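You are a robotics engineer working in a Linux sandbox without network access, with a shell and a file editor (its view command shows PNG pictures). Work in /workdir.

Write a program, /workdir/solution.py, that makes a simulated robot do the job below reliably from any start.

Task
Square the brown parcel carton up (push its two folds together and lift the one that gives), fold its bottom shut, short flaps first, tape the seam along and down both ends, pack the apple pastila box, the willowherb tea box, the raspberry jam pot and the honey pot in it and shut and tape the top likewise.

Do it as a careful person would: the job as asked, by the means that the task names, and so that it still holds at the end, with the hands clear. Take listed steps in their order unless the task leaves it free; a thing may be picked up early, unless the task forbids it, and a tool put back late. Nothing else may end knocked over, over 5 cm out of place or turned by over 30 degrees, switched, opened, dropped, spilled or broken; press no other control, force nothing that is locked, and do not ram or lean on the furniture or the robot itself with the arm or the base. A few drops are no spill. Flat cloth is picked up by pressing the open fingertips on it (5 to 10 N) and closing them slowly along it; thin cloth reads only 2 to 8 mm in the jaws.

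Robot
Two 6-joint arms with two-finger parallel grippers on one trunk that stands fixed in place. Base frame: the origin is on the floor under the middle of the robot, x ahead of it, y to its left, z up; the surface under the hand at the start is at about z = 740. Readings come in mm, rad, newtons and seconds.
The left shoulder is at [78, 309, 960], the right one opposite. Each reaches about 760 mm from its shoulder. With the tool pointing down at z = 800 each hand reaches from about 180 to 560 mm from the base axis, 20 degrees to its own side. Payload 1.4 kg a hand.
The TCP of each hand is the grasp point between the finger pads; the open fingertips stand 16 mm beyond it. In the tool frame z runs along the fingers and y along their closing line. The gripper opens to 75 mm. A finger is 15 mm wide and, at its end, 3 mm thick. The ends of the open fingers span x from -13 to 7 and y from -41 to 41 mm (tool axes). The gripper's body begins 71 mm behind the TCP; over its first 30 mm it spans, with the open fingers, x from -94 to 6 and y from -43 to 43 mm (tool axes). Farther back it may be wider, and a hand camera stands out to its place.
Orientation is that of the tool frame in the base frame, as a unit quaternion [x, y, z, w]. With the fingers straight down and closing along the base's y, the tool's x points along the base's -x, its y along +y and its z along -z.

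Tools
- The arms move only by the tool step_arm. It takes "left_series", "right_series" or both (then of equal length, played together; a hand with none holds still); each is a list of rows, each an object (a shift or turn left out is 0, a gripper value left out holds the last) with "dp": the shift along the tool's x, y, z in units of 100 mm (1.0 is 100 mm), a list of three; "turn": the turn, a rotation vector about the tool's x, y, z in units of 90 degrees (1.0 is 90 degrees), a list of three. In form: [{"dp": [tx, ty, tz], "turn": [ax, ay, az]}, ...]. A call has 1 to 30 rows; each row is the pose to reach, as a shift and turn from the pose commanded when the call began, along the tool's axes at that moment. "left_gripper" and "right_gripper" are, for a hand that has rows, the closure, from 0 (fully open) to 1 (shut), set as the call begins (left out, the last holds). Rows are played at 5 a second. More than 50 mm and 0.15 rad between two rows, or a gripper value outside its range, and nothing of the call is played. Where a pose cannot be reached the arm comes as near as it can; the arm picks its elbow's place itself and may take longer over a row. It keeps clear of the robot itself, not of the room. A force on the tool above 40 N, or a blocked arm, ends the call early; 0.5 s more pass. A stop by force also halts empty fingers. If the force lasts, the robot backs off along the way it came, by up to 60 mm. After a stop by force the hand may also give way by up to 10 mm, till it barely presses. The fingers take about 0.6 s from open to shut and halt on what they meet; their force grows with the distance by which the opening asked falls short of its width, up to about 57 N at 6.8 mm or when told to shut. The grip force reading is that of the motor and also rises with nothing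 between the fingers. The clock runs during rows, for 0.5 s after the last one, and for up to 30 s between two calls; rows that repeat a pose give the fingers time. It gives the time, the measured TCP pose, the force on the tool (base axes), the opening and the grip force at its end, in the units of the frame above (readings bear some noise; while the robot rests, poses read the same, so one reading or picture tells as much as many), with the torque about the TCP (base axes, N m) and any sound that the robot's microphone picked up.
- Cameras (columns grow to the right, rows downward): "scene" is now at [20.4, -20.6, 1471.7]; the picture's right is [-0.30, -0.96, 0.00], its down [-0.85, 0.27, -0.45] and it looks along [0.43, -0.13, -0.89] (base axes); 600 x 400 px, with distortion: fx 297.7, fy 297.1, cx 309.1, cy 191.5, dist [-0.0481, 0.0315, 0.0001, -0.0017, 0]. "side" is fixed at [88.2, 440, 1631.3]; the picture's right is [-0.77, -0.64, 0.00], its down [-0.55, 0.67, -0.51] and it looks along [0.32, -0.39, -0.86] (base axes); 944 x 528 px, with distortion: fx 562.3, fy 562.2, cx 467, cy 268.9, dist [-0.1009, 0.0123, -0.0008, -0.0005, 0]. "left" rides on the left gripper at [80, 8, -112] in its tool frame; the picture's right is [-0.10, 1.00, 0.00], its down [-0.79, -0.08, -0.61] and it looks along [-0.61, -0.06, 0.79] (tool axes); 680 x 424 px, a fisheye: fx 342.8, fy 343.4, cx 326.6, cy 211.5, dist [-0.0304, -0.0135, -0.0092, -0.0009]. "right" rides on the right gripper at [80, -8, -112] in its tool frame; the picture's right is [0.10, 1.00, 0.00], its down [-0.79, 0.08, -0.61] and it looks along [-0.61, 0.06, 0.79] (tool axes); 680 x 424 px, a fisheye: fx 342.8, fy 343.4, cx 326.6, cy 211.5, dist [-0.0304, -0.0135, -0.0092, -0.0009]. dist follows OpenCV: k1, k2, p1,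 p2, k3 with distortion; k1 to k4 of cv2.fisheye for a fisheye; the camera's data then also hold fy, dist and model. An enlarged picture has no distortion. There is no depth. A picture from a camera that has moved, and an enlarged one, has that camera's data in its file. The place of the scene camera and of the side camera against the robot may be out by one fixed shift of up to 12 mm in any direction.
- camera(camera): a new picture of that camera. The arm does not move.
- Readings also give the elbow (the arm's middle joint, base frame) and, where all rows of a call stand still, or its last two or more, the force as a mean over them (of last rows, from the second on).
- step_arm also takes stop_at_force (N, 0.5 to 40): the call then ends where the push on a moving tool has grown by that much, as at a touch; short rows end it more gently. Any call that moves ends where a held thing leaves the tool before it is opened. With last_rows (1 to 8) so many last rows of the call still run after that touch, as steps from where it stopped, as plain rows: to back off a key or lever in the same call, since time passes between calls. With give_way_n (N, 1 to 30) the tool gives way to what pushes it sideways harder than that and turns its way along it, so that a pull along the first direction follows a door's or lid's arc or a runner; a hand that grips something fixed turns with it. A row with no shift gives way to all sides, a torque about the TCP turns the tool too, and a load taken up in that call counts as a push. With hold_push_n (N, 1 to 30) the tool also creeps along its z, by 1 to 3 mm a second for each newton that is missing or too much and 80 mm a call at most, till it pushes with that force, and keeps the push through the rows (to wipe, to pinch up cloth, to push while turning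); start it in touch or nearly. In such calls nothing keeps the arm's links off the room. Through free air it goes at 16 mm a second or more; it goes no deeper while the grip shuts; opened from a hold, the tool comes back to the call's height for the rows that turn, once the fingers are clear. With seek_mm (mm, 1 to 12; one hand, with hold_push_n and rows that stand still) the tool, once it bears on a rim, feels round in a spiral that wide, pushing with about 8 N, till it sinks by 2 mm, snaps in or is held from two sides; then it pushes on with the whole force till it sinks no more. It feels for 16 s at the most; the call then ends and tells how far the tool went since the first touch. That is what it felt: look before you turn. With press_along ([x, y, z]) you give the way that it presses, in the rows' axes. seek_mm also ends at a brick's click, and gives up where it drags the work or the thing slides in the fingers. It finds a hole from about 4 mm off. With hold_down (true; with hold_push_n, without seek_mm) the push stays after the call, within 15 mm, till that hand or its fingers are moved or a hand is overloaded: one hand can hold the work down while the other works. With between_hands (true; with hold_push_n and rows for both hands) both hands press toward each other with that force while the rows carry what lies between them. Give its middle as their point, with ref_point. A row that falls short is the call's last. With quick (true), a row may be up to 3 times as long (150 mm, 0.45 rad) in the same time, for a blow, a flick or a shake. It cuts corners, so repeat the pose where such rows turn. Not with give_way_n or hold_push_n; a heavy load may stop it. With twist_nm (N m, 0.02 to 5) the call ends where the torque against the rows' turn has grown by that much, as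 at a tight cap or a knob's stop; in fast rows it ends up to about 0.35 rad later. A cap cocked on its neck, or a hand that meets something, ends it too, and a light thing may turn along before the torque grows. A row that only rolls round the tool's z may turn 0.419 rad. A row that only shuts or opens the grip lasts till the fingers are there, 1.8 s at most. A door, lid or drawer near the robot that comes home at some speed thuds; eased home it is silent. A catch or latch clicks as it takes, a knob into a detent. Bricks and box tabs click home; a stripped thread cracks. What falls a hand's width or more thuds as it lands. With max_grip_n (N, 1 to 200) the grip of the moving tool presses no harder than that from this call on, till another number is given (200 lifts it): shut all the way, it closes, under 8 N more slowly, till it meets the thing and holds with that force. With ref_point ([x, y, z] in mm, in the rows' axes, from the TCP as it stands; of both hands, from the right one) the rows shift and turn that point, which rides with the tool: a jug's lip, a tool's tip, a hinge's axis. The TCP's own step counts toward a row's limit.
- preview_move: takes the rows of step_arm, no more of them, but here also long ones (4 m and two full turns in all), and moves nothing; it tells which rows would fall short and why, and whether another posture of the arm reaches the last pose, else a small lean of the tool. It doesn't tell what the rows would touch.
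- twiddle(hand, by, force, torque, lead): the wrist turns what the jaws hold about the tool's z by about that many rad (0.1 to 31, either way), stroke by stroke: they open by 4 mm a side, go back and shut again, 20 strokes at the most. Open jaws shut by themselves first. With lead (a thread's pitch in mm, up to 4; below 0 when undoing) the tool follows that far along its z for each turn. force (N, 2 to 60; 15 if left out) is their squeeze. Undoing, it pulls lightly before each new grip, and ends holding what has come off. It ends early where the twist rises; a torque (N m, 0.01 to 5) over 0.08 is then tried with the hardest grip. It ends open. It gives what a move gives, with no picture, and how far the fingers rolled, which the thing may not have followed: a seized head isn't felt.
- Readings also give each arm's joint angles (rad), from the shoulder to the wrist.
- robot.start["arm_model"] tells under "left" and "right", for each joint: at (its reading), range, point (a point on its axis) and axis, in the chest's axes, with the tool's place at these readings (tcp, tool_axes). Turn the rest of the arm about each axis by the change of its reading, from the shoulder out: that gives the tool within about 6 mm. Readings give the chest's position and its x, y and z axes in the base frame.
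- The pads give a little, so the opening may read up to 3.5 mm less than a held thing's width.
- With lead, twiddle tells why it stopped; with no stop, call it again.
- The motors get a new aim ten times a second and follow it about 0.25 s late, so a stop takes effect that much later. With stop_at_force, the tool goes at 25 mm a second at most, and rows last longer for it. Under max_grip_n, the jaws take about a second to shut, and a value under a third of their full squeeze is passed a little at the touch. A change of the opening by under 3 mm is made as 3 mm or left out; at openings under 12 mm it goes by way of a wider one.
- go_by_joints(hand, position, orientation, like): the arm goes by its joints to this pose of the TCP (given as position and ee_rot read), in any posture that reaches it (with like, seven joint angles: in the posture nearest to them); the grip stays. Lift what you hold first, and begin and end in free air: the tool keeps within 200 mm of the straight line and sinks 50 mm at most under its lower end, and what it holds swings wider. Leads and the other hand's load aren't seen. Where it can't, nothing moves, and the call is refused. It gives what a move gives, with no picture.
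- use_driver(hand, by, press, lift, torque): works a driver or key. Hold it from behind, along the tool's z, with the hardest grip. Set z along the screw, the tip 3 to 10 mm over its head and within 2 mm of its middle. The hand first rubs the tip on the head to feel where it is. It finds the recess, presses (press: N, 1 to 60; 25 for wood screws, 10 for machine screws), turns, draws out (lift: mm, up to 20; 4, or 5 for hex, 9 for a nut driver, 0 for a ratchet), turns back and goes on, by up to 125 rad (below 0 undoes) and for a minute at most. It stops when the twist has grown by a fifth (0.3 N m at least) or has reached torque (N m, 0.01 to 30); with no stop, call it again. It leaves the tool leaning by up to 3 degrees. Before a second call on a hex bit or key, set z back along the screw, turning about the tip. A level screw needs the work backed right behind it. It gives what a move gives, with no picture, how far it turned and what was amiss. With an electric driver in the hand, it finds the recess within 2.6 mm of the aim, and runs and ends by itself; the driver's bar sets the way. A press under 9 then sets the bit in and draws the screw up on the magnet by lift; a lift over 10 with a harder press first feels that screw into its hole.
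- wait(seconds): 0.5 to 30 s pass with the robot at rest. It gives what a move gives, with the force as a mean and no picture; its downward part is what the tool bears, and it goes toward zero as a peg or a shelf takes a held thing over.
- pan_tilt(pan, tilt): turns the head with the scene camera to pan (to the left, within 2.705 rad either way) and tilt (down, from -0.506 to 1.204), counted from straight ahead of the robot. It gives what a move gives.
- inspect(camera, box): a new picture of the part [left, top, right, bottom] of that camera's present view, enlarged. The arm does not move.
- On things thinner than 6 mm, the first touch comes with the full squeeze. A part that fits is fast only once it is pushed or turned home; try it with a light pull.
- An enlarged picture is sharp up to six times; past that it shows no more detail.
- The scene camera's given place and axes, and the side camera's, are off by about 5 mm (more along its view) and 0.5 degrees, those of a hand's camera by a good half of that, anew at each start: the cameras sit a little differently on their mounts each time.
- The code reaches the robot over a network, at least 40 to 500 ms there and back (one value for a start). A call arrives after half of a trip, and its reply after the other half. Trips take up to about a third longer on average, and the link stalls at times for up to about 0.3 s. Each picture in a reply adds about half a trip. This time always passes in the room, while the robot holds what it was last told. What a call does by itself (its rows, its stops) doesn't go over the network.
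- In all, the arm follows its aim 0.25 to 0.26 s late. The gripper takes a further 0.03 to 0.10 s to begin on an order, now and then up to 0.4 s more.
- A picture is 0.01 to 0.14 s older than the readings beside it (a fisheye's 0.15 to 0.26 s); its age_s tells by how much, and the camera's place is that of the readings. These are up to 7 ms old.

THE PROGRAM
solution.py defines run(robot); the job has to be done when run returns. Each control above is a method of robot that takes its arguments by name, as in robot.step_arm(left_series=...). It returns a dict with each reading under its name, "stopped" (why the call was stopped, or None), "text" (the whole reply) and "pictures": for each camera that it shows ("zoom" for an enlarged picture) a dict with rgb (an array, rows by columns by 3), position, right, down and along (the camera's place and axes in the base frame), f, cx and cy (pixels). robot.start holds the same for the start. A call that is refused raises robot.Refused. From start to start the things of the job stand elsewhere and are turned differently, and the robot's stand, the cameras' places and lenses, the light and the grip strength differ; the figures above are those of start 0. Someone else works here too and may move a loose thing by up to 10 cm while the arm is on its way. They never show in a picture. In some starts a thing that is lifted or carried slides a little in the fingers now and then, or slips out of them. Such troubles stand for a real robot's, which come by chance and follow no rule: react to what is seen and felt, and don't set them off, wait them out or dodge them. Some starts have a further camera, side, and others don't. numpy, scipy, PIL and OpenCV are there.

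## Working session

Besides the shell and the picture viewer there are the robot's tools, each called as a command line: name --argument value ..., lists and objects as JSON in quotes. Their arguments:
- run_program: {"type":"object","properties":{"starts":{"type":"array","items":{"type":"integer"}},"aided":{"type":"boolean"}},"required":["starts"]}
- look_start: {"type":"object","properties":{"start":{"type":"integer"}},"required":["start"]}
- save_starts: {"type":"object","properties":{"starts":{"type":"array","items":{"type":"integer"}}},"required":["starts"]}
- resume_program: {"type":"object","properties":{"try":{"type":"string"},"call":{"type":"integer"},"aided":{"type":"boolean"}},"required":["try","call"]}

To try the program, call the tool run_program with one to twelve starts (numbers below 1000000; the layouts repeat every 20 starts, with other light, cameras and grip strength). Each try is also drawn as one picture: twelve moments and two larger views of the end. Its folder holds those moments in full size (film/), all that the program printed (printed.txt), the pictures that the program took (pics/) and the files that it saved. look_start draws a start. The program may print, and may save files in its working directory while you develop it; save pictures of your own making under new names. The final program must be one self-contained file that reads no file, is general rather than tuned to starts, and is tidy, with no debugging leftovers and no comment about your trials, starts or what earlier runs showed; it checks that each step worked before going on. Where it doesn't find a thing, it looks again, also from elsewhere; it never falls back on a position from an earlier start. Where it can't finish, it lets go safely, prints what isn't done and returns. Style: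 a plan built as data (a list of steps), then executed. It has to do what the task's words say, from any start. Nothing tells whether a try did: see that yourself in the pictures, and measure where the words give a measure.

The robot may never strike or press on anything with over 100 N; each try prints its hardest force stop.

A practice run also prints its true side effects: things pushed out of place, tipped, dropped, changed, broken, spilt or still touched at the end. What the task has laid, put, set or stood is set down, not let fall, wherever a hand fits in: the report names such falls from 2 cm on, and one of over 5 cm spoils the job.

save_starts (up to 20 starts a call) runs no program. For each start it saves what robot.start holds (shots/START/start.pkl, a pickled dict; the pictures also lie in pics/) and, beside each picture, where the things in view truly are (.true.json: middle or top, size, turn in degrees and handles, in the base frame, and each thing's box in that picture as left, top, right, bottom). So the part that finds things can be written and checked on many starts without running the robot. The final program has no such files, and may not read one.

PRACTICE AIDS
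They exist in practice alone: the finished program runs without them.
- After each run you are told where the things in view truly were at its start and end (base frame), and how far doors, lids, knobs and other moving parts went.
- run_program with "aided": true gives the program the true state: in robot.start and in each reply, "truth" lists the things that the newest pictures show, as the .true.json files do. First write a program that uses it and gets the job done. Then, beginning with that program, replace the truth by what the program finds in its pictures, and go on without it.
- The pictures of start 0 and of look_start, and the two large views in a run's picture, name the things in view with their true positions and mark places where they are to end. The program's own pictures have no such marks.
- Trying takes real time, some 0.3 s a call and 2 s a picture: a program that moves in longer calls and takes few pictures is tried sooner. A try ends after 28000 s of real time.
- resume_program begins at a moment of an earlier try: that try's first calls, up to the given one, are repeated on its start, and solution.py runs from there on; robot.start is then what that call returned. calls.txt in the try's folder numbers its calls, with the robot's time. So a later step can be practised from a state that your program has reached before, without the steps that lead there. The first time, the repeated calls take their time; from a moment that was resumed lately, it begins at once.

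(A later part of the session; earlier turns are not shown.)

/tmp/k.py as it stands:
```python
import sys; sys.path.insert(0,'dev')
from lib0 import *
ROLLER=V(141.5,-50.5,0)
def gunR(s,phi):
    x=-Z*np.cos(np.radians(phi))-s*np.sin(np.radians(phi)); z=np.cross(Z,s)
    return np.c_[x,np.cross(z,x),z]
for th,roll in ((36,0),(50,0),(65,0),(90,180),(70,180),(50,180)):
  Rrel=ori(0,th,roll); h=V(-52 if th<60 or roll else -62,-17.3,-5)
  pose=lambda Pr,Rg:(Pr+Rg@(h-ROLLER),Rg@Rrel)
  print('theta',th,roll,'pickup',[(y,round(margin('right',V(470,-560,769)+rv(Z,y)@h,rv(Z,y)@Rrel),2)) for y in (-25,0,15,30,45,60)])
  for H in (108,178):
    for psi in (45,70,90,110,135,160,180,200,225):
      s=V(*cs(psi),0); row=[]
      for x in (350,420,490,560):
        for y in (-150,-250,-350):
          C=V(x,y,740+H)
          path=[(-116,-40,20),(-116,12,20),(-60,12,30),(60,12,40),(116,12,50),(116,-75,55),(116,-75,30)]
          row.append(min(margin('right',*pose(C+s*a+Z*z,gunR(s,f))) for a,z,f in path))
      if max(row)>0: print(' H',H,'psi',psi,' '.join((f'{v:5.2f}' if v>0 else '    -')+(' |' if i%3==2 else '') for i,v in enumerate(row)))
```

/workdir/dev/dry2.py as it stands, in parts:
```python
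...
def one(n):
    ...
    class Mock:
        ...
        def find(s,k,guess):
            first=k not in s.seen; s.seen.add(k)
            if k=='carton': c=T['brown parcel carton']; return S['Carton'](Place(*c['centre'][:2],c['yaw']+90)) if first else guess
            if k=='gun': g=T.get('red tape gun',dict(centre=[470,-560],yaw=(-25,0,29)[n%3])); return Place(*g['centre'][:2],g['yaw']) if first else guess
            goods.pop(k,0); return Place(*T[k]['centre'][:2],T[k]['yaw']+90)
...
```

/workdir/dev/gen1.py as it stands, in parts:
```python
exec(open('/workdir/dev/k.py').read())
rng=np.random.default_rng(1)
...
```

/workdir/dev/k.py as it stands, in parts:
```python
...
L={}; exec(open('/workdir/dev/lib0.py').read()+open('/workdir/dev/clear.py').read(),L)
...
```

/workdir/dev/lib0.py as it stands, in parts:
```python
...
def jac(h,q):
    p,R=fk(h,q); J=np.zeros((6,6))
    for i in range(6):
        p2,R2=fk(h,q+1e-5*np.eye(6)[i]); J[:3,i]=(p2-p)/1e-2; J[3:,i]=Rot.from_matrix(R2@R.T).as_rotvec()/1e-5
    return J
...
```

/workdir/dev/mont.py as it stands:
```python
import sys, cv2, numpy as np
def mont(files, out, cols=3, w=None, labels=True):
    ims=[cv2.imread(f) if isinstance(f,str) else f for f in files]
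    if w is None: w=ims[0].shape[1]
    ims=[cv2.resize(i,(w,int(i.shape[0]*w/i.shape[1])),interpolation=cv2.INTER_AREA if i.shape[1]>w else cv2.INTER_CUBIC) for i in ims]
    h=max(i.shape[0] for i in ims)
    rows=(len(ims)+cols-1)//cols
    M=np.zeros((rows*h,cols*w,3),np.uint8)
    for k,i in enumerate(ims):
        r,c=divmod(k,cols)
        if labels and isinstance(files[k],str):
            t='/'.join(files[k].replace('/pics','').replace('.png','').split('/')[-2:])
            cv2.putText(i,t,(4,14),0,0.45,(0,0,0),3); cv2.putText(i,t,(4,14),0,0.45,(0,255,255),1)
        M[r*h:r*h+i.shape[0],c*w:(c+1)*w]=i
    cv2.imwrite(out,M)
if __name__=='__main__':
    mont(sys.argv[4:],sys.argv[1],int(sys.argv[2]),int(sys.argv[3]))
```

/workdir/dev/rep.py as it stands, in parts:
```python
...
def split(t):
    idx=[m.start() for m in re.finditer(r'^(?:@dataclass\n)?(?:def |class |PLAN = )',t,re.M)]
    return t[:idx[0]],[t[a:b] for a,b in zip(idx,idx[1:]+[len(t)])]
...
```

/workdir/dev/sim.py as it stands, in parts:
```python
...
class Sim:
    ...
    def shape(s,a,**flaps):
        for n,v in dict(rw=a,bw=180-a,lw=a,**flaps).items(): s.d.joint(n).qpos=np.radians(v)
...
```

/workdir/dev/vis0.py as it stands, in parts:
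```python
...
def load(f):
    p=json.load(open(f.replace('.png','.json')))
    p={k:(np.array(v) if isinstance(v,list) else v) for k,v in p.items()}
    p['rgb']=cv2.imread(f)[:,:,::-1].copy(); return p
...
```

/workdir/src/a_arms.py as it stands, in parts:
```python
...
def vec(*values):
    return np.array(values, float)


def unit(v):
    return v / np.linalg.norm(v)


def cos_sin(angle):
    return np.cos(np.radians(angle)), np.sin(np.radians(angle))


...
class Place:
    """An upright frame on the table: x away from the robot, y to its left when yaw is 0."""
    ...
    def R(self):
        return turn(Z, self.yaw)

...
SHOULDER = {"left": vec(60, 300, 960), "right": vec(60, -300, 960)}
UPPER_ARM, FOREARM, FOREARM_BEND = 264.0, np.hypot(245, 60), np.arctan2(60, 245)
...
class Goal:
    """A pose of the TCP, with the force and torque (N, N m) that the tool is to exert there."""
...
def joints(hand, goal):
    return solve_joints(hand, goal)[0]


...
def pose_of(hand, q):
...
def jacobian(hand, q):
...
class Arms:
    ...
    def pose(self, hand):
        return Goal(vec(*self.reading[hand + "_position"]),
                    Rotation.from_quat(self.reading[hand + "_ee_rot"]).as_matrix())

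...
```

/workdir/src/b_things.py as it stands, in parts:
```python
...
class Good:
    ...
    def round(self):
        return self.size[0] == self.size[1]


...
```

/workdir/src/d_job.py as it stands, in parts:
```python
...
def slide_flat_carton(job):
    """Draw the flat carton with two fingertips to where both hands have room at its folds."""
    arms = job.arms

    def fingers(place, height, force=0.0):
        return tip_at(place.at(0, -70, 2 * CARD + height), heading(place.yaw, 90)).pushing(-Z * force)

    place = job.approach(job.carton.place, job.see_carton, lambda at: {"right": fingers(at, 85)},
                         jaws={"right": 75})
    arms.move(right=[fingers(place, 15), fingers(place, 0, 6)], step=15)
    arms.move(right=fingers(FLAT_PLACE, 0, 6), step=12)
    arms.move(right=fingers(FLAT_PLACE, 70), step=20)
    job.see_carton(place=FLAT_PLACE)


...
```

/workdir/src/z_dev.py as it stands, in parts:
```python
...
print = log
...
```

View /workdir/view/a.png

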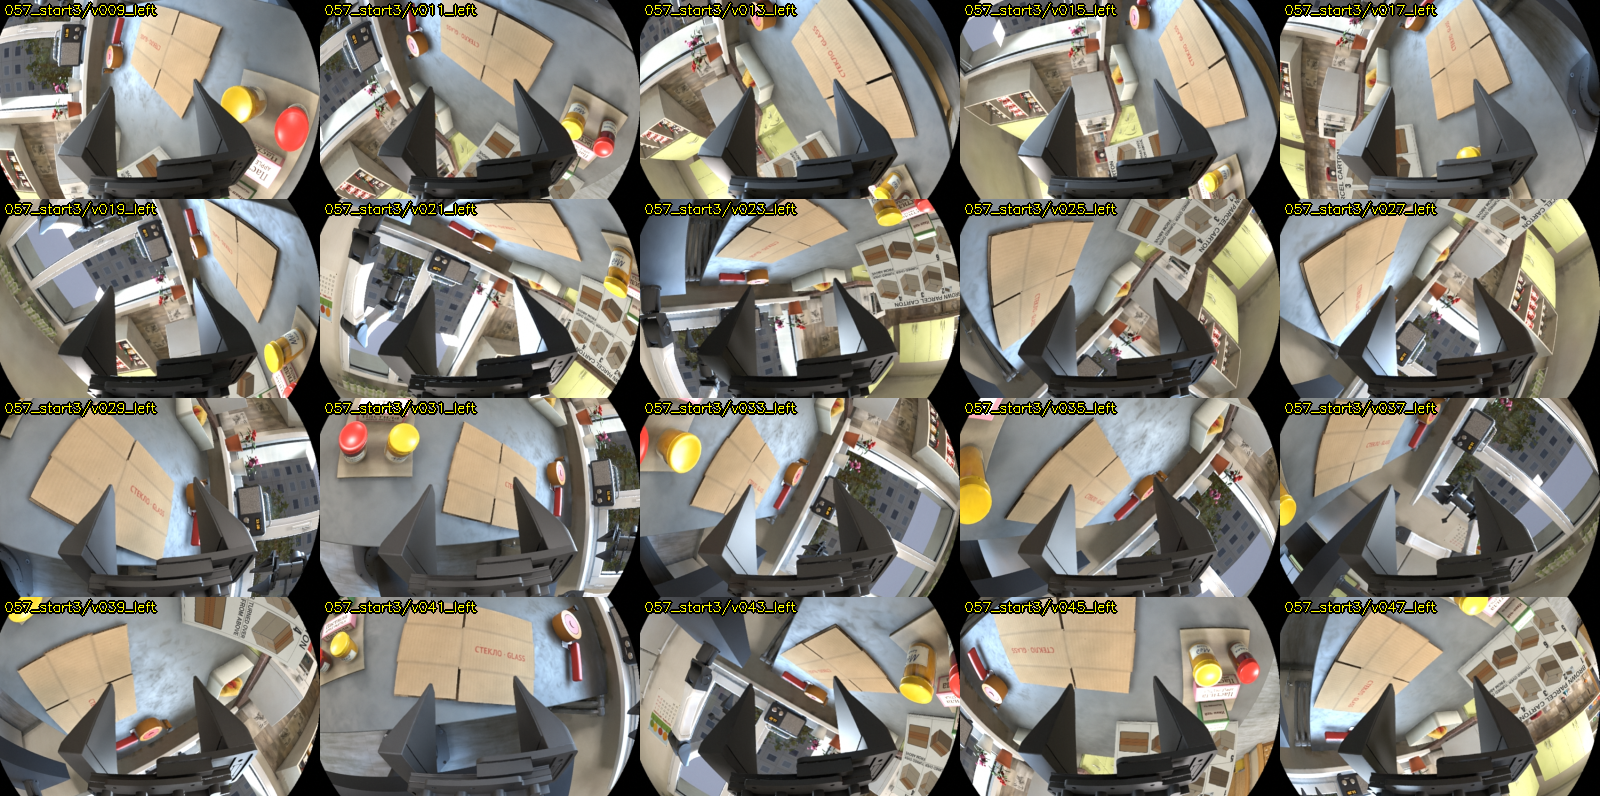

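```bash
cd /workdir && cat > dev/ident.py <<'E'
exec(open('/workdir/dev/k.py').read())
import pickle
def project(c,P,p=None,R=None):
    d=(P-p)@R
    if c.get('model')=='fisheye':
        r=np.hypot(d[:,0],d[:,1])+1e-9; th=np.arctan2(r,d[:,2]); k=c['dist']
        xy=d[:,:2]*(th*np.polyval([*k[::-1],1],th**2)/r)[:,None]
    else:
        xy=d[:,:2]/d[:,2:]; k=c.get('dist') or [0]*5; r2=(xy**2).sum(1); x,y=xy.T
        xy=xy*(1+k[0]*r2+k[1]*r2**2)[:,None]+np.c_[2*k[2]*x*y+k[3]*(r2+2*x*x),k[2]*(r2+2*y*y)+2*k[3]*x*y]
    return xy*[c['f'],c.get('fy') or c['f']]+[c['cx'],c['cy']]
def slabs(corner=2):
    c,s=cos_sin(corner); H=[vec(0,-100,3.5),vec(0,100,3.5),vec(0,100-140*c,3.5+140*s),vec(0,-100-140*c,3.5+140*s)]; out=[]
    for i in range(4):
        a,b=H[i],H[(i+1)%4]; t=unit(b-a); n=np.cross(t,X); h=50.5 if i%2==0 else 47
        for o,u,v in ((a-X*h,b-a,X*2*h),(a+3*t+X*h,b-a-6*t,X*71),(a+3*t-X*h,b-a-6*t,-X*71)):
            out.append([o+i*u+j*v+k*n*3.5 for i in(0,1) for j in(0,1) for k in(0,1)])
    return np.array(out)
ED=np.array([(i,i|b) for i in range(8) for b in(2,4) if not i&b])
def fitcam(c,img,S,draw=None):
    p0=np.array(c['position']); R0=Rotation.from_matrix(np.c_[c['right'],c['down'],c['along']]).as_matrix()
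    f=img.astype(np.float32); m=cv2.GaussianBlur(np.clip((f[...,2]-f[...,0])/(f[...,2]+f[...,0]+30),-.02,.22),(0,0),.7)
    dark=cv2.dilate(cv2.morphologyEx(((f.max(2)<75)&(m<.08)).astype(np.uint8),cv2.MORPH_OPEN,np.ones((7,7))),np.ones((5,5)))
    t=np.linspace(.04,.96,10)[:,None]; A,B=S[:,ED[:,0]].reshape(-1,1,3),S[:,ED[:,1]].reshape(-1,1,3)
    P=(A+(B-A)*t).reshape(-1,3); D=np.repeat((B-A)[:,0],10,0)*.01; x=np.zeros(6)
    pr=lambda P,x: project(c,P,p0+x[:3],Rotation.from_rotvec(x[3:]/300).as_matrix()@R0)
    for reach in (40,30,20,12,8,5,4,4,4):
        uv=pr(P,x); mask=np.zeros((img.shape[0]*2,img.shape[1]*2),np.uint8)
        for s in S:
            for face in ([0,2,6,4],[1,3,7,5],[0,1,3,2],[4,5,7,6],[0,1,5,4],[2,3,7,6]):
                q=s[face]; q=(q[:,None]+(np.roll(q,-1,0)-q)[:,None]*np.linspace(0,1,12)[:,None]).reshape(-1,3)
                cv2.fillPoly(mask,[np.round(pr(q,x)*2*16).astype(np.int32)],1,shift=4)
        d=pr(P+D,x)-uv; L=np.linalg.norm(d,axis=1); n=d[:,::-1]*[1,-1]/L[:,None]
        at=lambda im,q,o=1: ndimage.map_coordinates(im,[q[...,1],q[...,0]],order=o,mode='nearest')
        a,b=at(mask,2*(uv+n*.8),0).astype(int),at(mask,2*(uv-n*.8),0).astype(int); n*=(b-a)[:,None]
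        k=(a!=b)&(uv>6).all(1)&(uv<np.array(img.shape[1::-1])-6).all(1)
        o=np.arange(-reach-3,reach+3.1,.25); prof=at(m,uv[k,None]+n[k,None]*o[:,None])
        g=-ndimage.gaussian_filter1d(prof,5,axis=1,order=1,mode='nearest')[:,12:-12]; j=g.argmax(1); tgt=uv[k]+n[k]*o[12:-12][j][:,None]
        good=(g.max(1)>.004)&(at(dark,tgt+3*n[k],0)==0); Q,N,T,W=P[k][good],n[k][good],tgt[good],np.sqrt(L[k][good]/L[k].mean())
        r=optimize.least_squares(lambda x:np.r_[((pr(Q,x)-T)*N).sum(1)*W,x/20*reach/4],x,loss='cauchy',f_scale=reach/6); x=r.x
    if draw:
        im=cv2.resize(img,None,fx=2,fy=2)
        for u,v in pr(P[k],x): cv2.circle(im,(round(2*u+.5),round(2*v+.5)),1,(0,0,255),-1)
        for u,v in T: cv2.circle(im,(round(2*u+.5),round(2*v+.5)),1,(0,255,0),-1)
        cv2.imwrite(draw,im)
    return x,r.jac[:-6].T@r.jac[:-6],np.median(abs(r.fun)),len(Q),p0
if __name__=='__main__':
    out={}
    for d in sys.argv[1:]:
        C=pickle.load(open(d+'/calls.pkl','rb')); T={t['name']:t for c in C for t in c.get('truth',[])}; c0=T['brown parcel carton']
        pl=Place(*c0['centre'][:2],c0['yaw']+90); S=pl.at()+slabs()@pl.R.T; out[d]=[]
        for c in C:
            if 'pic' not in c: continue
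            f=glob.glob(f"{d}/v{c['n']:03d}_*.png")[0]; h=f.split('_')[-1][:-4]
            x,Hs,res,n,p0=fitcam(c['pic'],cv2.imread(f),S,f"view/f{c['n']}.png")
            if h=='scene': print(d,h,x[:3],np.degrees(x[3:]/300),round(res,2),n,'at carton',x[:3]+np.cross(x[3:]/300,pl.at()-p0)); continue
            g=Goal(vec(*c[h+'_position']),Rotation.from_quat(c[h+'_ee_rot']).as_matrix()); q=joints(h,g)
            out[d].append((h,q,x,Hs,p0,res,n))
            if d==sys.argv[-1]: print(c['n'],h[0],np.degrees(q).round(),'tip',x[:3]+np.cross(x[3:]/300,g.tip-p0),'rot(tool)',g.R.T@np.degrees(x[3:]/300),round(res,2),n)
    pickle.dump(out,open('/tmp/ident.pkl','wb'))
E
time python3 dev/ident.py runs/057_start*; python3 dev/mont.py view/a.png 2 800 view/f9.png view/f29.png view/f41.png view/f3.png
```

```text
Traceback (most recent call last):
  File "/workdir/dev/ident.py", line 55, in <module>
    x,Hs,res,n,p0=fitcam(c['pic'],cv2.imread(f),S,f"view/f{c['n']}.png")
                  ~~~~~~^^^^^^^^^^^^^^^^^^^^^^^^^^^^^^^^^^^^^^^^^^^^^^^^
  File "/workdir/dev/ident.py", line 28, in fitcam
    uv=pr(P,x); mask=np.zeros((img.shape[0]*2,img.shape[1]*2),np.uint8)
  File "/workdir/dev/ident.py", line 26, in <lambda>
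    pr=lambda P,x: project(c,P,p0+x[:3],Rotation.from_rotvec(x[3:]/300).as_matrix()@R0)
                   ~~~~~~~^^^^^^^^^^^^^^^^^^^^^^^^^^^^^^^^^^^^^^^^^^^^^^^^^^^^^^^^^^^^^
  File "/workdir/dev/ident.py", line 9, in project
    xy=d[:,:2]/d[:,2:]; k=c.get('dist') or [0]*5; r2=(xy**2).sum(1); x,y=xy.T
                          ^^^^^^^^^^^^^^^^^^^^^^
ValueError: The truth value of an array with more than one element is ambiguous. Use a.any() or a.all()

real	0m0.585s
user	0m0.687s
sys	0m0.057s
[ WARN:0@0.007] global loadsave.cpp:275 findDecoder imread_('view/f9.png'): can't open/read file: check file path/integrity
[ WARN:0@0.007] global loadsave.cpp:275 findDecoder imread_('view/f29.png'): can't open/read file: check file path/integrity
[ WARN:0@0.007] global loadsave.cpp:275 findDecoder imread_('view/f41.png'): can't open/read file: check file path/integrity
[ WARN:0@0.007] global loadsave.cpp:275 findDecoder imread_('view/f3.png'): can't open/read file: check file path/integrity
Traceback (most recent call last):
  File "/workdir/dev/mont.py", line 17, in <module>
    mont(sys.argv[4:],sys.argv[1],int(sys.argv[2]),int(sys.argv[3]))
    ~~~~^^^^^^^^^^^^^^^^^^^^^^^^^^^^^^^^^^^^^^^^^^^^^^^^^^^^^^^^^^^^
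  File "/workdir/dev/mont.py", line 5, in mont
    ims=[cv2.resize(i,(w,int(i.shape[0]*w/i.shape[1])),interpolation=cv2.INTER_AREA if i.shape[1]>w else cv2.INTER_CUBIC) for i in ims]
                             ^^^^^^^
AttributeError: 'NoneType' object has no attribute 'shape'
```

View /workdir/view/a.png

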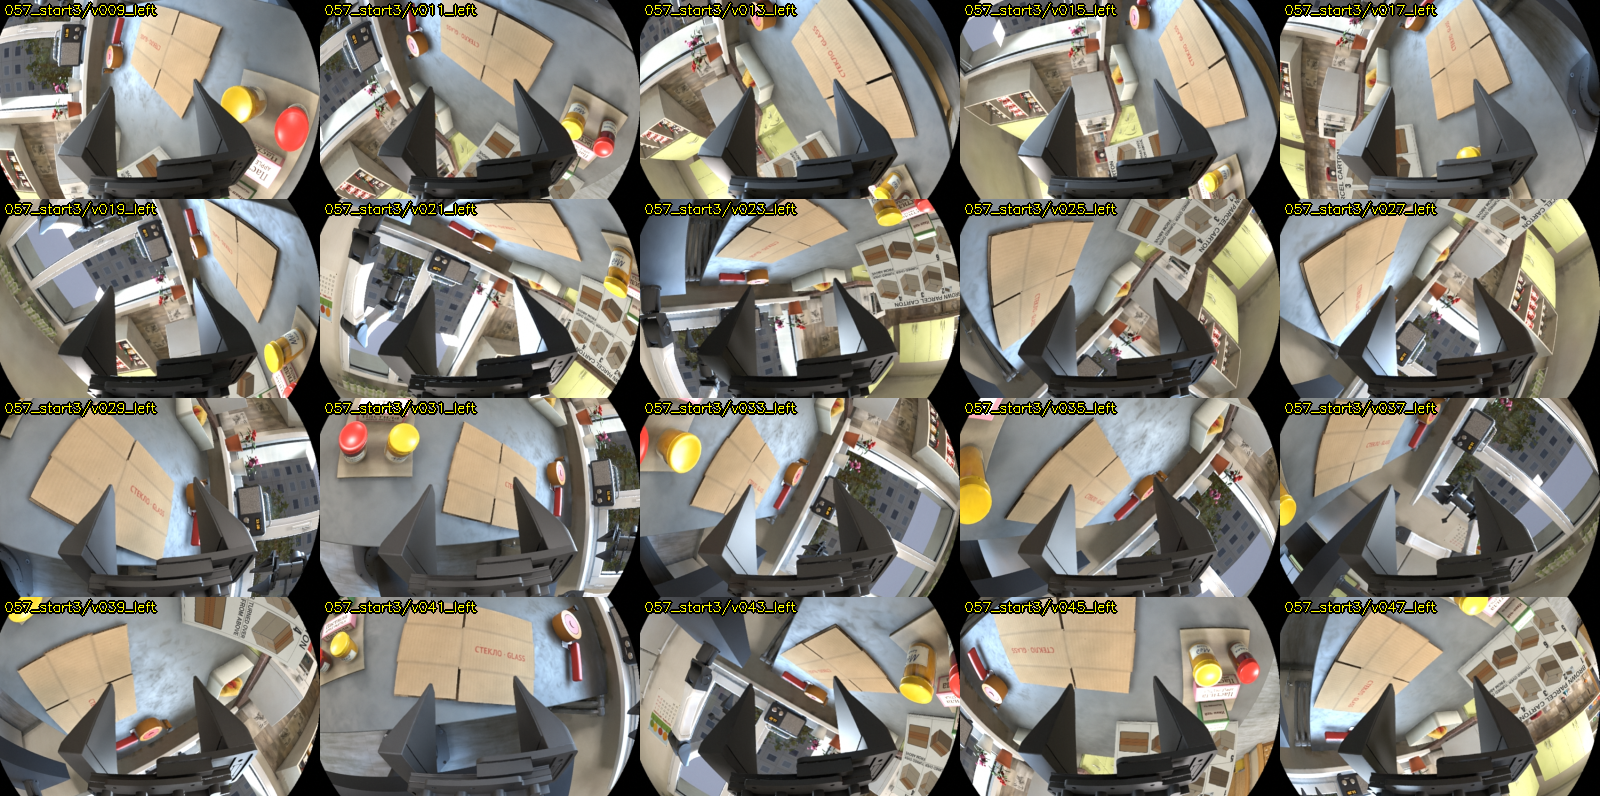

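```bash
cd /workdir && sed -i "s/k=c.get('dist') or \[0\]\*5/k=c.get('dist',[0]*5)/" dev/ident.py && sed -i '1a import os; os.path.exists("/workdir/view/a.png") and os.remove("/workdir/view/a.png")' dev/mont.py && time python3 dev/ident.py runs/057_start* && python3 dev/mont.py view/a.png 2 700 view/f9.png view/f41.png
```

```text
runs/057_start0 scene [ 10.9   1.3 -16.6] [-0.3 -0.2  0.4] 0.21 260 at carton [ 14.3   0.8 -14.5]
runs/057_start0 scene [  8.4   5.  -19.3] [-0.2 -0.4  0.4] 0.19 238 at carton [ 15.4   4.9 -15.2]
runs/057_start0 scene [ 14.4  -3.5 -11.7] [-0.2  0.2  0.4] 0.2 253 at carton [ 12.2  -2.7 -13.1]Traceback (most recent call last):
  File "/workdir/dev/ident.py", line 57, in <module>
    g=Goal(vec(*c[h+'_position']),Rotation.from_quat(c[h+'_ee_rot']).as_matrix()); q=joints(h,g)
                ~^^^^^^^^^^^^^^^
KeyError: 'left_position'

real	0m1.065s
user	0m1.204s
sys	0m0.056s
```

```bash
cd /workdir && sed -i "s/            if 'pic' not in c: continue/            if 'left_position' in c: last=c\n            if 'pic' not in c: continue/; s/c\[h+'_/last[h+'_/g" dev/ident.py && python3 -c "
import pickle; C=pickle.load(open('runs/057_start0/calls.pkl','rb')); print([k for k in C[8]], C[8]['pic'].keys()); print([k for k in C[7]])" && time python3 dev/ident.py runs/057_start* && python3 dev/mont.py view/a.png 2 700 view/f9.png view/f41.png
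```

```text
['stopped', 'taken', 'truth', 'n', 'call', 'pic'] dict_keys(['position', 'right', 'down', 'along', 'f', 'cx', 'cy', 'fy', 'dist', 'model', 'age_s'])
['stopped', 'clock', 'left_position', 'left_ee_rot', 'left_ft_force', 'left_ft_torque', 'left_opening', 'left_finger_force', 'left_joint angles', 'left_elbow', 'right_position', 'right_ee_rot', 'right_ft_force', 'right_ft_torque', 'right_opening', 'right_finger_force', 'right_joint angles', 'right_elbow', "left joints allow a turn about the tool's z of", 'chest position', 'chest axes', 'head pan, tilt', 'truth', 'n', 'call']
runs/057_start0 scene [ 10.9   1.3 -16.6] [-0.3 -0.2  0.4] 0.21 260 at carton [ 14.3   0.8 -14.5]
runs/057_start0 scene [  8.4   5.  -19.3] [-0.2 -0.4  0.4] 0.19 238 at carton [ 15.4   4.9 -15.2]
runs/057_start0 scene [ 14.4  -3.5 -11.7] [-0.2  0.2  0.4] 0.2 253 at carton [ 12.2  -2.7 -13.1]
runs/057_start1 scene [-2.2 -7.1 -2.4] [-0.4  0.3 -0.2] 0.23 253 at carton [ -5.9 -13.3  -3.4]
runs/057_start1 scene [-6.1 -7.7 -6.2] [-0.6 -0.4 -0.1] 0.22 204 at carton [ -1.6 -15.9  -1.6]
runs/057_start1 scene [-6.  -4.3 -6.5] [-0.4 -0.  -0.1] 0.23 245 at carton [ -6.2 -10.2  -5.8]
runs/057_start2 scene [-6.  10.8 -6.2] [-0.3  0.1 -0.9] 0.21 284 at carton [-9.6  0.4 -6.2]
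runs/057_start2 scene [-9.5  7.8 -9.2] [-0.4 -0.3 -0.8] 0.21 234 at carton [-8.7 -3.  -6.1]
runs/057_start2 scene [-3.4  9.2 -6.1] [-0.   0.1 -0.8] 0.21 293 at carton [-6.7  2.8 -7.1]
runs/057_start3 scene [ -2.6   0.2 -11.7] [-0.   0.1 -0.7] 0.22 254 at carton [ -5.8  -5.2 -12.4]
runs/057_start3 scene [ -4.2   1.3 -13.9] [-0.  -0.  -0.6] 0.21 215 at carton [ -6.2  -3.7 -13.7]
runs/057_start3 scene [ -4.1   0.4 -12. ] [-0.2 -0.1 -0.6] 0.21 258 at carton [ -4.5  -6.2 -11.3]
9 l [-15.  53.  61.  70. 153. -23.] tip [-3.7  0.9 -0.7] rot(tool) [ 0.7 -0.6  2.7] 0.18 120
11 l [-42.   8. 111.  23. 111. -61.] tip [-7.6 -3.9 -0.8] rot(tool) [ 1.8 -0.4  2.3] 0.27 104
13 l [-68.  27. 101.  -2.  76. -98.] tip [-6.9 -3.6 -0.1] rot(tool) [1.1 1.2 0.6] 0.12 68
15 l [-59.  -1. 139. -32.  92. -94.] tip [-8.4 -1.7  1.6] rot(tool) [1.8 1.2 1.1] 0.19 94
17 l [-21.  13. 137. -21. 143. -97.] tip [-9.5 -0.6  4.2] rot(tool) [0.8 1.1 2.6] 0.16 89
19 l [-23.  20. 148. -69. 157. -70.] tip [ -6.9 -67.  -50.2] rot(tool) [-7.  -4.5 11.7] 0.64 66
21 l [-42.  -7. 153. -27. 121. -19.] tip [ 58.8 -97.2 -86.9] rot(tool) [ -9.9 -12.4   8.6] 0.58 61
23 l [-62.  -8. 133.   9.  77.  -7.] tip [ 30.1 -66.7 -74.2] rot(tool) [-11.3  -5.2   5.6] 0.79 59
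25 l [-62.  21. 115.  -5.  50.  26.] tip [-3.3 -3.   0.6] rot(tool) [-0.1 -2.2 -0.2] 0.25 79
27 l [-57.  24. 136. -47.  63.  39.] tip [-3.3 -1.5  5.5] rot(tool) [-0.6 -2.2  0.2] 0.19 98
29 l [-74.  37. 114. -28.  45.  90.] tip [-1.8 -3.1  1.7] rot(tool) [-2.1 -0.9 -0.3] 0.27 166
31 l [-59.   0. 141.  -9.  67. 107.] tip [-6.6 -6.   3.9] rot(tool) [-2.9  0.2  0.3] 0.24 94
33 l [-29.   7. 129. -14. 114.  82.] tip [-0.  -0.3  7.8] rot(tool) [-1.9 -1.1  1.6] 0.17 87
35 l [-32.  39.  87.  15. 117.  83.] tip [ 2.2 -2.   3.8] rot(tool) [-1.9 -0.9  1.5] 0.22 89
37 l [-19.  48.  56.  42. 155. 108.] tip [-1.1 -4.1  4.2] rot(tool) [-1.2 -0.6  2.2] 0.19 97
39 l [-40.  48.  51.  50.  91.  57.] tip [ 1.7 -3.4  0.6] rot(tool) [-1.4 -1.7  0.9] 0.25 81
41 l [-75.  32.  85.  34.  58. 108.] tip [-3.8 -6.8 -3.4] rot(tool) [-1.9 -0.2  0. ] 0.22 121
43 l [-26.  16. 116.  32. 140.  23.] tip [-3.   0.7 -0.6] rot(tool) [-0.1 -1.3  2.7] 0.18 98
45 l [-46.  43.  57.  66.  91. -42.] tip [-1.9 -4.1 -4.6] rot(tool) [ 1.6 -0.9  0.8] 0.31 169
47 l [-58.  21.  89.  47.  65.  -5.] tip [-3.6 -2.9 -3.5] rot(tool) [ 0.5 -1.8 -0. ] 0.23 89
49 l [ -22.   41.   91.   46.  157. -106.] tip [-7.4 -2.3  4.4] rot(tool) [0.3 0.8 2.9] 0.2 96
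52 r [-32.   5. 103.  75.  81. -25.] tip [-4.6  0.1  1.5] rot(tool) [-0.1  1.5 -2.5] 0.21 111
54 r [-45.  20. 123.  67.  41.  18.] tip [-4.   5.6  1.3] rot(tool) [ 0.9  1.2 -2.3] 0.17 109
real	0m15.671s
user	0m15.480s
sys	0m0.481s
```

```bash
cd /workdir && cat > dev/ident2.py <<'E'
exec(open('/workdir/dev/k.py').read())
import pickle
D=pickle.load(open('/tmp/ident.pkl','rb'))
def grav(h,q):
    J=jacobian(h,q); g=pose_of(h,q); F=-Z*9; c=g.R@vec(-44,0,-110)/1000
    t=J.T@np.r_[F,np.cross(c,F)]; dr=q[1]+q[2]-np.pi/2
    f=.252*np.cos(FOREARM_BEND-dr); u=.264*np.sin(q[1]); w=.074*np.cos(dr+q[3])
    t[3]+=6*w; t[2]+=6*w+f*(8+5); t[1]+=6*w+f*13+u*(8+10+7); return t
def cols(h,q,p0):
    J=jacobian(h,q); g=pose_of(h,q); w=J[3:].T; v=J[:3].T*1000+np.cross(w,p0-g.p); A=np.c_[v,w*300].T*np.pi/180; t=grav(h,q)
    rot=lambda R,c: np.c_[np.cross(R.T,p0-c),R.T*300].T*np.pi/180
    return dict(off=(A,2),mount=(np.c_[np.r_[g.R,0*g.R],rot(g.R,p0)*.1],3),world=(np.c_[np.eye(6)[:,:3],rot(np.eye(3),vec(440,-170,740))[:,2:]],.5),base=(np.c_[np.eye(6)[:,:3],rot(np.eye(3),SHOULDER[h])[:,:2]*.1],5),
      sag=((A*t)[:,1:],2),back=((A*np.tanh(t/.1))[:,3:],2),scale=(A*(q-vec(-.8,.4,1.9,.2,1.57,0)),2))
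for use in (['world'],['off','world'],['off','mount','world'],['off','mount','world','sag'],['off','mount','world','sag','back'],['off','mount','world','scale'],['off','mount','world','sag','back','scale','base']):
  print('=====',use)
  for d,rows in D.items():
    rows=[r for r in rows if r[0]=='left' and r[5]<.4 and np.abs(r[2]).max()<45]; As=[];Ws=[]
    for h,q,x,H,p0,res,n in rows:
        c=cols(h,q,p0); As.append(np.hstack([c[k][0] for k in use])); Ws.append(np.linalg.cholesky(np.linalg.inv(np.linalg.inv(H)*4+np.eye(6)*.3)).T)
    pr=np.concatenate([[1/c[k][1]]*c[k][0].shape[1] for k in use])
    s=np.linalg.lstsq(np.vstack([W@A for W,A in zip(Ws,As)]+[np.diag(pr)]),np.concatenate([W@r[2] for W,r in zip(Ws,rows)]+[0*pr]),rcond=None)[0]
    E=np.array([r[2]-A@s for r,A in zip(rows,As)]); tip=np.array([e[:3]+np.cross(e[3:]/300,pose_of('left',r[1]).tip-r[4]) for e,r in zip(E,rows)])
    o=f"{len(rows)} chi {np.sqrt(np.mean([(W@e)**2 for W,e in zip(Ws,E)])):.2f} tip {np.sqrt((tip**2).sum(1).mean()):.1f} rot {np.degrees(np.sqrt((E[:,3:]**2).sum(1).mean())/300):.2f}"; i=0
    for k in use: m=c[k][0].shape[1]; o+=f' {k}{s[i:i+m]}'*(k!='world'); i+=m
    print(o)
E
python3 dev/ident2.py
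```

```text
===== ['world']
21 chi 4.87 tip 12.5 rot 3.14
17 chi 3.80 tip 8.4 rot 2.11
20 chi 5.40 tip 10.5 rot 2.43
18 chi 3.85 tip 8.7 rot 2.27
===== ['off', 'world']
21 chi 1.81 tip 8.9 rot 1.14 off[ 0.8  1.1 -0.6  2.2  0.3 -0.8]
17 chi 1.68 tip 5.0 rot 0.61 off[ 0.  -1.   2.1 -2.7  0.7 -1.3]
20 chi 2.91 tip 8.0 rot 0.82 off[1.2 0.2 0.7 1.6 0.8 0.3]
18 chi 1.77 tip 4.3 rot 0.58 off[-0.2 -0.4  1.2 -2.6  0.8  0.8]
===== ['off', 'mount', 'world']
21 chi 1.42 tip 8.1 rot 1.20 off[ 0.9  0.6  0.2  1.8  0.6 -0.6] mount[-3.4 -0.5  2.9 -3.2  0.5 -0.1]
17 chi 1.18 tip 4.3 rot 0.65 off[ 0.  -0.5  1.6 -2.5  0.8 -1. ] mount[ 1.7  3.4 -2.6  0.1 -0.9 -0.9]
20 chi 1.14 tip 3.6 rot 0.52 off[1.2 0.5 0.4 1.6 1.2 1.2] mount[ 3.1  5.2  1.9 -3.5 -3.6 -0.8]
18 chi 1.09 tip 3.1 rot 0.51 off[-0.3 -0.1  0.7 -2.3  1.   0.9] mount[ 2.7  1.1  0.1 -3.3 -1.1  0. ]
===== ['off', 'mount', 'world', 'sag']
21 chi 1.30 tip 8.2 rot 1.15 off[ 0.9  0.6 -0.3  1.5  0.5 -0.6] mount[-3.3 -0.5  4.7 -3.2  0.4 -0.1] sag[-0.   0.1  0.5  0.7  0. ]
17 chi 0.99 tip 4.1 rot 0.67 off[ 0.  -1.5  1.4 -2.6  0.9 -1.1] mount[ 1.9  3.5 -3.  -0.3 -0.6 -0.9] sag[0.1 0.1 0.1 0.2 0. ]
20 chi 1.01 tip 3.4 rot 0.51 off[1.2 0.1 0.1 1.2 1.2 1.1] mount[ 3.1  5.5  3.4 -3.4 -3.5 -0.8] sag[0.  0.1 0.6 0.6 0. ]
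18 chi 0.91 tip 2.9 rot 0.50 off[-0.2 -1.1  0.8 -2.3  1.1  1. ] mount[ 2.6  1.2  0.1 -3.4 -1.   0. ] sag[ 0.1  0.1 -0.1  0.4  0. ]
===== ['off', 'mount', 'world', 'sag', 'back']
21 chi 1.27 tip 8.2 rot 1.15 off[ 0.9  0.5 -0.1  1.2  0.5 -0.7] mount[-3.3 -0.3  4.8 -3.   0.5 -0.1] sag[-0.   0.   0.4 -0.   0. ] back[0.3 0.2 0. ]
17 chi 0.98 tip 4.1 rot 0.66 off[ 0.  -1.6  1.6 -2.7  0.9 -1.1] mount[ 1.8  3.5 -2.8 -0.3 -0.6 -1. ] sag[ 0.1  0.1  0.  -0.1  0. ] back[0.1 0.1 0. ]
20 chi 1.00 tip 3.4 rot 0.51 off[1.2 0.1 0.2 1.2 1.2 1.1] mount[ 3.1  5.5  3.5 -3.3 -3.4 -0.8] sag[0.  0.  0.5 0.3 0. ] back[0.1 0.1 0. ]
18 chi 0.87 tip 2.9 rot 0.50 off[-0.2 -1.3  1.  -2.4  1.   1. ] mount[ 2.6  1.2  0.3 -3.4 -1.   0. ] sag[ 0.1  0.  -0.1 -0.4  0. ] back[0.2 0.2 0. ]
===== ['off', 'mount', 'world', 'scale']
21 chi 1.32 tip 8.3 rot 1.19 off[ 1.   0.7  0.1  1.7  0.6 -0.6] mount[-3.1 -0.4  3.7 -2.9  0.3 -0.1] scale[-0.3 -0.7 -0.4 -0.5 -0.3 -0.1]
17 chi 1.02 tip 4.2 rot 0.63 off[ 0.  -1.1  2.3 -2.8  0.9 -1.1] mount[ 1.5  3.5 -2.2 -0.  -0.5 -1. ] scale[ 0.2  0.1 -0.5 -0.3  0.  -0. ]
20 chi 1.10 tip 3.7 rot 0.52 off[1.2 0.3 0.5 1.6 1.2 1.2] mount[ 3.   5.4  3.2 -3.1 -3.5 -0.8] scale[ 0.  -0.3 -0.2 -0.3 -0.2 -0.1]
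18 chi 0.91 tip 2.8 rot 0.46 off[-0.2 -0.7  1.5 -2.6  1.1  1. ] mount[ 2.3  1.2  0.8 -3.4 -0.7  0. ] scale[ 0.1  0.1 -0.4 -0.2 -0.2 -0. ]
===== ['off', 'mount', 'world', 'sag', 'back', 'scale', 'base']
21 chi 0.92 tip 8.3 rot 1.12 off[ 0.5  0.4  0.2  1.3  0.9 -1.3] mount[-1.4  0.4  1.1 -1.2 -0.5 -0.4] sag[ 0.1 -0.   0.3 -0.8 -0. ] back[ 0.3  0.4 -0. ] scale[-0.5 -0.3  0.3  0.3 -0.3 -0.1] base[  5.3  -1.   -1.1   2.8 -11.5]
17 chi 0.66 tip 3.2 rot 0.51 off[ 0.2 -0.1  0.2 -2.4  1.2 -1.6] mount[ 2.   2.9 -1.7 -0.1 -0.2 -0.9] sag[ 0.1  0.1 -0.4  0.5  0. ] back[0.2 0.3 0. ] scale[-0.2 -0.1  0.2 -0.2  0.3 -0. ] base[ -5.6   2.1   2.6   0.9 -10.2]
20 chi 0.67 tip 2.5 rot 0.32 off[ 0.8  0.1 -0.3  1.5  1.4  0.6] mount[ 4.   5.5  1.1 -2.7 -3.5 -1. ] sag[ 0.1  0.1  0.3 -0.1  0. ] back[0.2 0.2 0. ] scale[-0.2 -0.   0.6  0.3 -0.1 -0. ] base[ 3.6  0.7 -0.5  1.2 -9.6]
18 chi 0.68 tip 2.1 rot 0.33 off[-0.1 -0.9  0.1 -2.1  1.2  0.6] mount[ 2.3  0.9  1.7 -3.3 -0.3 -0. ] sag[ 0.1 -0.  -0.2 -0.7  0. ] back[0.2 0.3 0. ] scale[-0.3 -0.8  0.  -0.1 -0.3 -0. ] base[-5.2  3.7 -1.2  0.2 -7.2]
```

```bash
cd /workdir
cat dev/clear.py; cat > /tmp/s.py <<'E'
__name__='x'
exec(open('/workdir/dev/ident.py').read())
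tiles=[]
for n in range(20):
    f=f'/workdir/shots/{n}/pics/000_scene'; c=json.load(open(f+'.json')); im=cv2.imread(f+'.png')
    T={t['name']:t for g in glob.glob(f'/workdir/shots/{n}/pics/*.true.json') for t in json.load(open(g))['things']}
    pr=lambda P: project(c,np.array(P,float),np.array(c['position']),np.c_[c['right'],c['down'],c['along']])
    def col(P): u,v=pr([P])[0].round().astype(int); return np.median(im[v-1:v+2,u-1:u+2].reshape(-1,3),0)[::-1].astype(int)
    pl=lambda k: Place(*T[k]['centre'][:2],T[k]['yaw']+90)
    w=lambda c: f'{c}{(c[0]-c[2])/(c[0]+c[2]+30):.2f}'
    print(n,'card',w(col(pl('brown parcel carton').at(-85,60,8))),'board',w(col(pl('parcel goods board').at(-122,0,8))),'table',w(col([300,20,740])),w(col([280,-420,740])))
    u,v=pr([T['parcel goods board']['centre']])[0].astype(int); tiles.append(cv2.resize(im[v-62:v+48,u-58:u+52],None,fx=2.4,fy=2.4,interpolation=cv2.INTER_CUBIC))
print(T['parcel goods board'],T.get('red tape gun'))
cv2.imwrite('/workdir/view/a.png',np.vstack([np.hstack(tiles[i:i+5]) for i in range(0,20,5)]))
E
python3 /tmp/s.py
```

```text
"""sphere model of arms and gun, for clearances"""
def seg(a,b,r,name,n=None):
    n=n or int(np.linalg.norm(b-a)/(r*.7))+2
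    return [(a+(b-a)*t,r,name) for t in np.linspace(0,1,n)]
def armsph(h,pose,opening=0):
    p,R=pose; q=ik(h,p,R); e=V(np.cos(q[0]),np.sin(q[0]),0); fp=q[1]+q[2]-np.pi/2; pitch=fp+q[3]
    S=BASE[h]+20*e; E=S+L1*(np.sin(q[1])*e+np.cos(q[1])*Z); f=np.cos(fp)*e-np.sin(fp)*Z; n=np.sin(fp)*e+np.cos(fp)*Z
    W4=E+245*f+60*n; W5=W4+74*(np.cos(pitch)*e-np.sin(pitch)*Z); t=lambda *a: p+R@V(*a)
    o=seg(S,E,40,'upper')+seg(E+60*n+30*f,W4,38,'fore')+seg(W4,W5,42,'wrist')+seg(W5,t(-44,0,-90),33,'body')
    for y in(-33,0,33): o+=seg(t(-82,y,-78),t(-6,y,-78),14,'plate')
    for s in(-1,1):
        y=s*opening/2; o+=seg(t(0,y,12),t(-10,y+5*s,-20),6,'finger')+seg(t(-8,y+13*s,-48),t(-82,y+13*s,-58),14,'heel')
    return o+seg(t(0,0,-119),t(72,0,-119),7,'stalk')+[(t(83,0,-119),18,'cam')]
def gunsph(Pr,Rg):
    t=lambda *a: Pr+Rg@(V(*a)-ROLLER)
    o=seg(t(-150,-17,0),t(-32,-17,0),16,'handle')+seg(t(141.5,-50.5,-20),t(141.5,-50.5,20),12,'roller')
    for a in range(0,360,30): o.append((t(35.5+28*cs(a)[0],7.5+28*cs(a)[1],0),33,'roll'))
    return o
def gap(A,B):
    a=np.array([x[0] for x in A]); b=np.array([x[0] for x in B])
    D=np.linalg.norm(a[:,None]-b[None],axis=2)-np.array([x[1] for x in A])[:,None]-np.array([x[1] for x in B])[None]
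    i,j=np.unravel_index(D.argmin(),D.shape); return round(float(D[i,j])),A[i][2],B[j][2]
0 card [226 205 162]0.15 board [119 111  92]0.11 table [146 159 162]-0.05 [179 205 226]-0.11
1 card [220 194 162]0.14 board [166 155 137]0.09 table [152 161 172]-0.06 [188 230 255]-0.14
2 card [173 156 124]0.15 board [111 108  92]0.08 table [109 120 124]-0.06 [158 189 219]-0.15
3 card [197 171 135]0.17 board [93 87 74]0.10 table [120 123 124]-0.01 [161 192 220]-0.14
4 card [184 158 122]0.18 board [157 144 122]0.11 table [118 121 118]0.00 [157 185 210]-0.13Traceback (most recent call last):
  File "/tmp/s.py", line 11, in <module>
    print(n,'card',w(col(pl('brown parcel carton').at(-85,60,8))),'board',w(col(pl('parcel goods board').at(-122,0,8))),'table',w(col([300,20,740])),w(col([280,-420,740])))
                                                                                ~~^^^^^^^^^^^^^^^^^^^^^^
  File "/tmp/s.py", line 9, in <lambda>
    pl=lambda k: Place(*T[k]['centre'][:2],T[k]['yaw']+90)
                        ~^^^
KeyError: 'parcel goods board'
```

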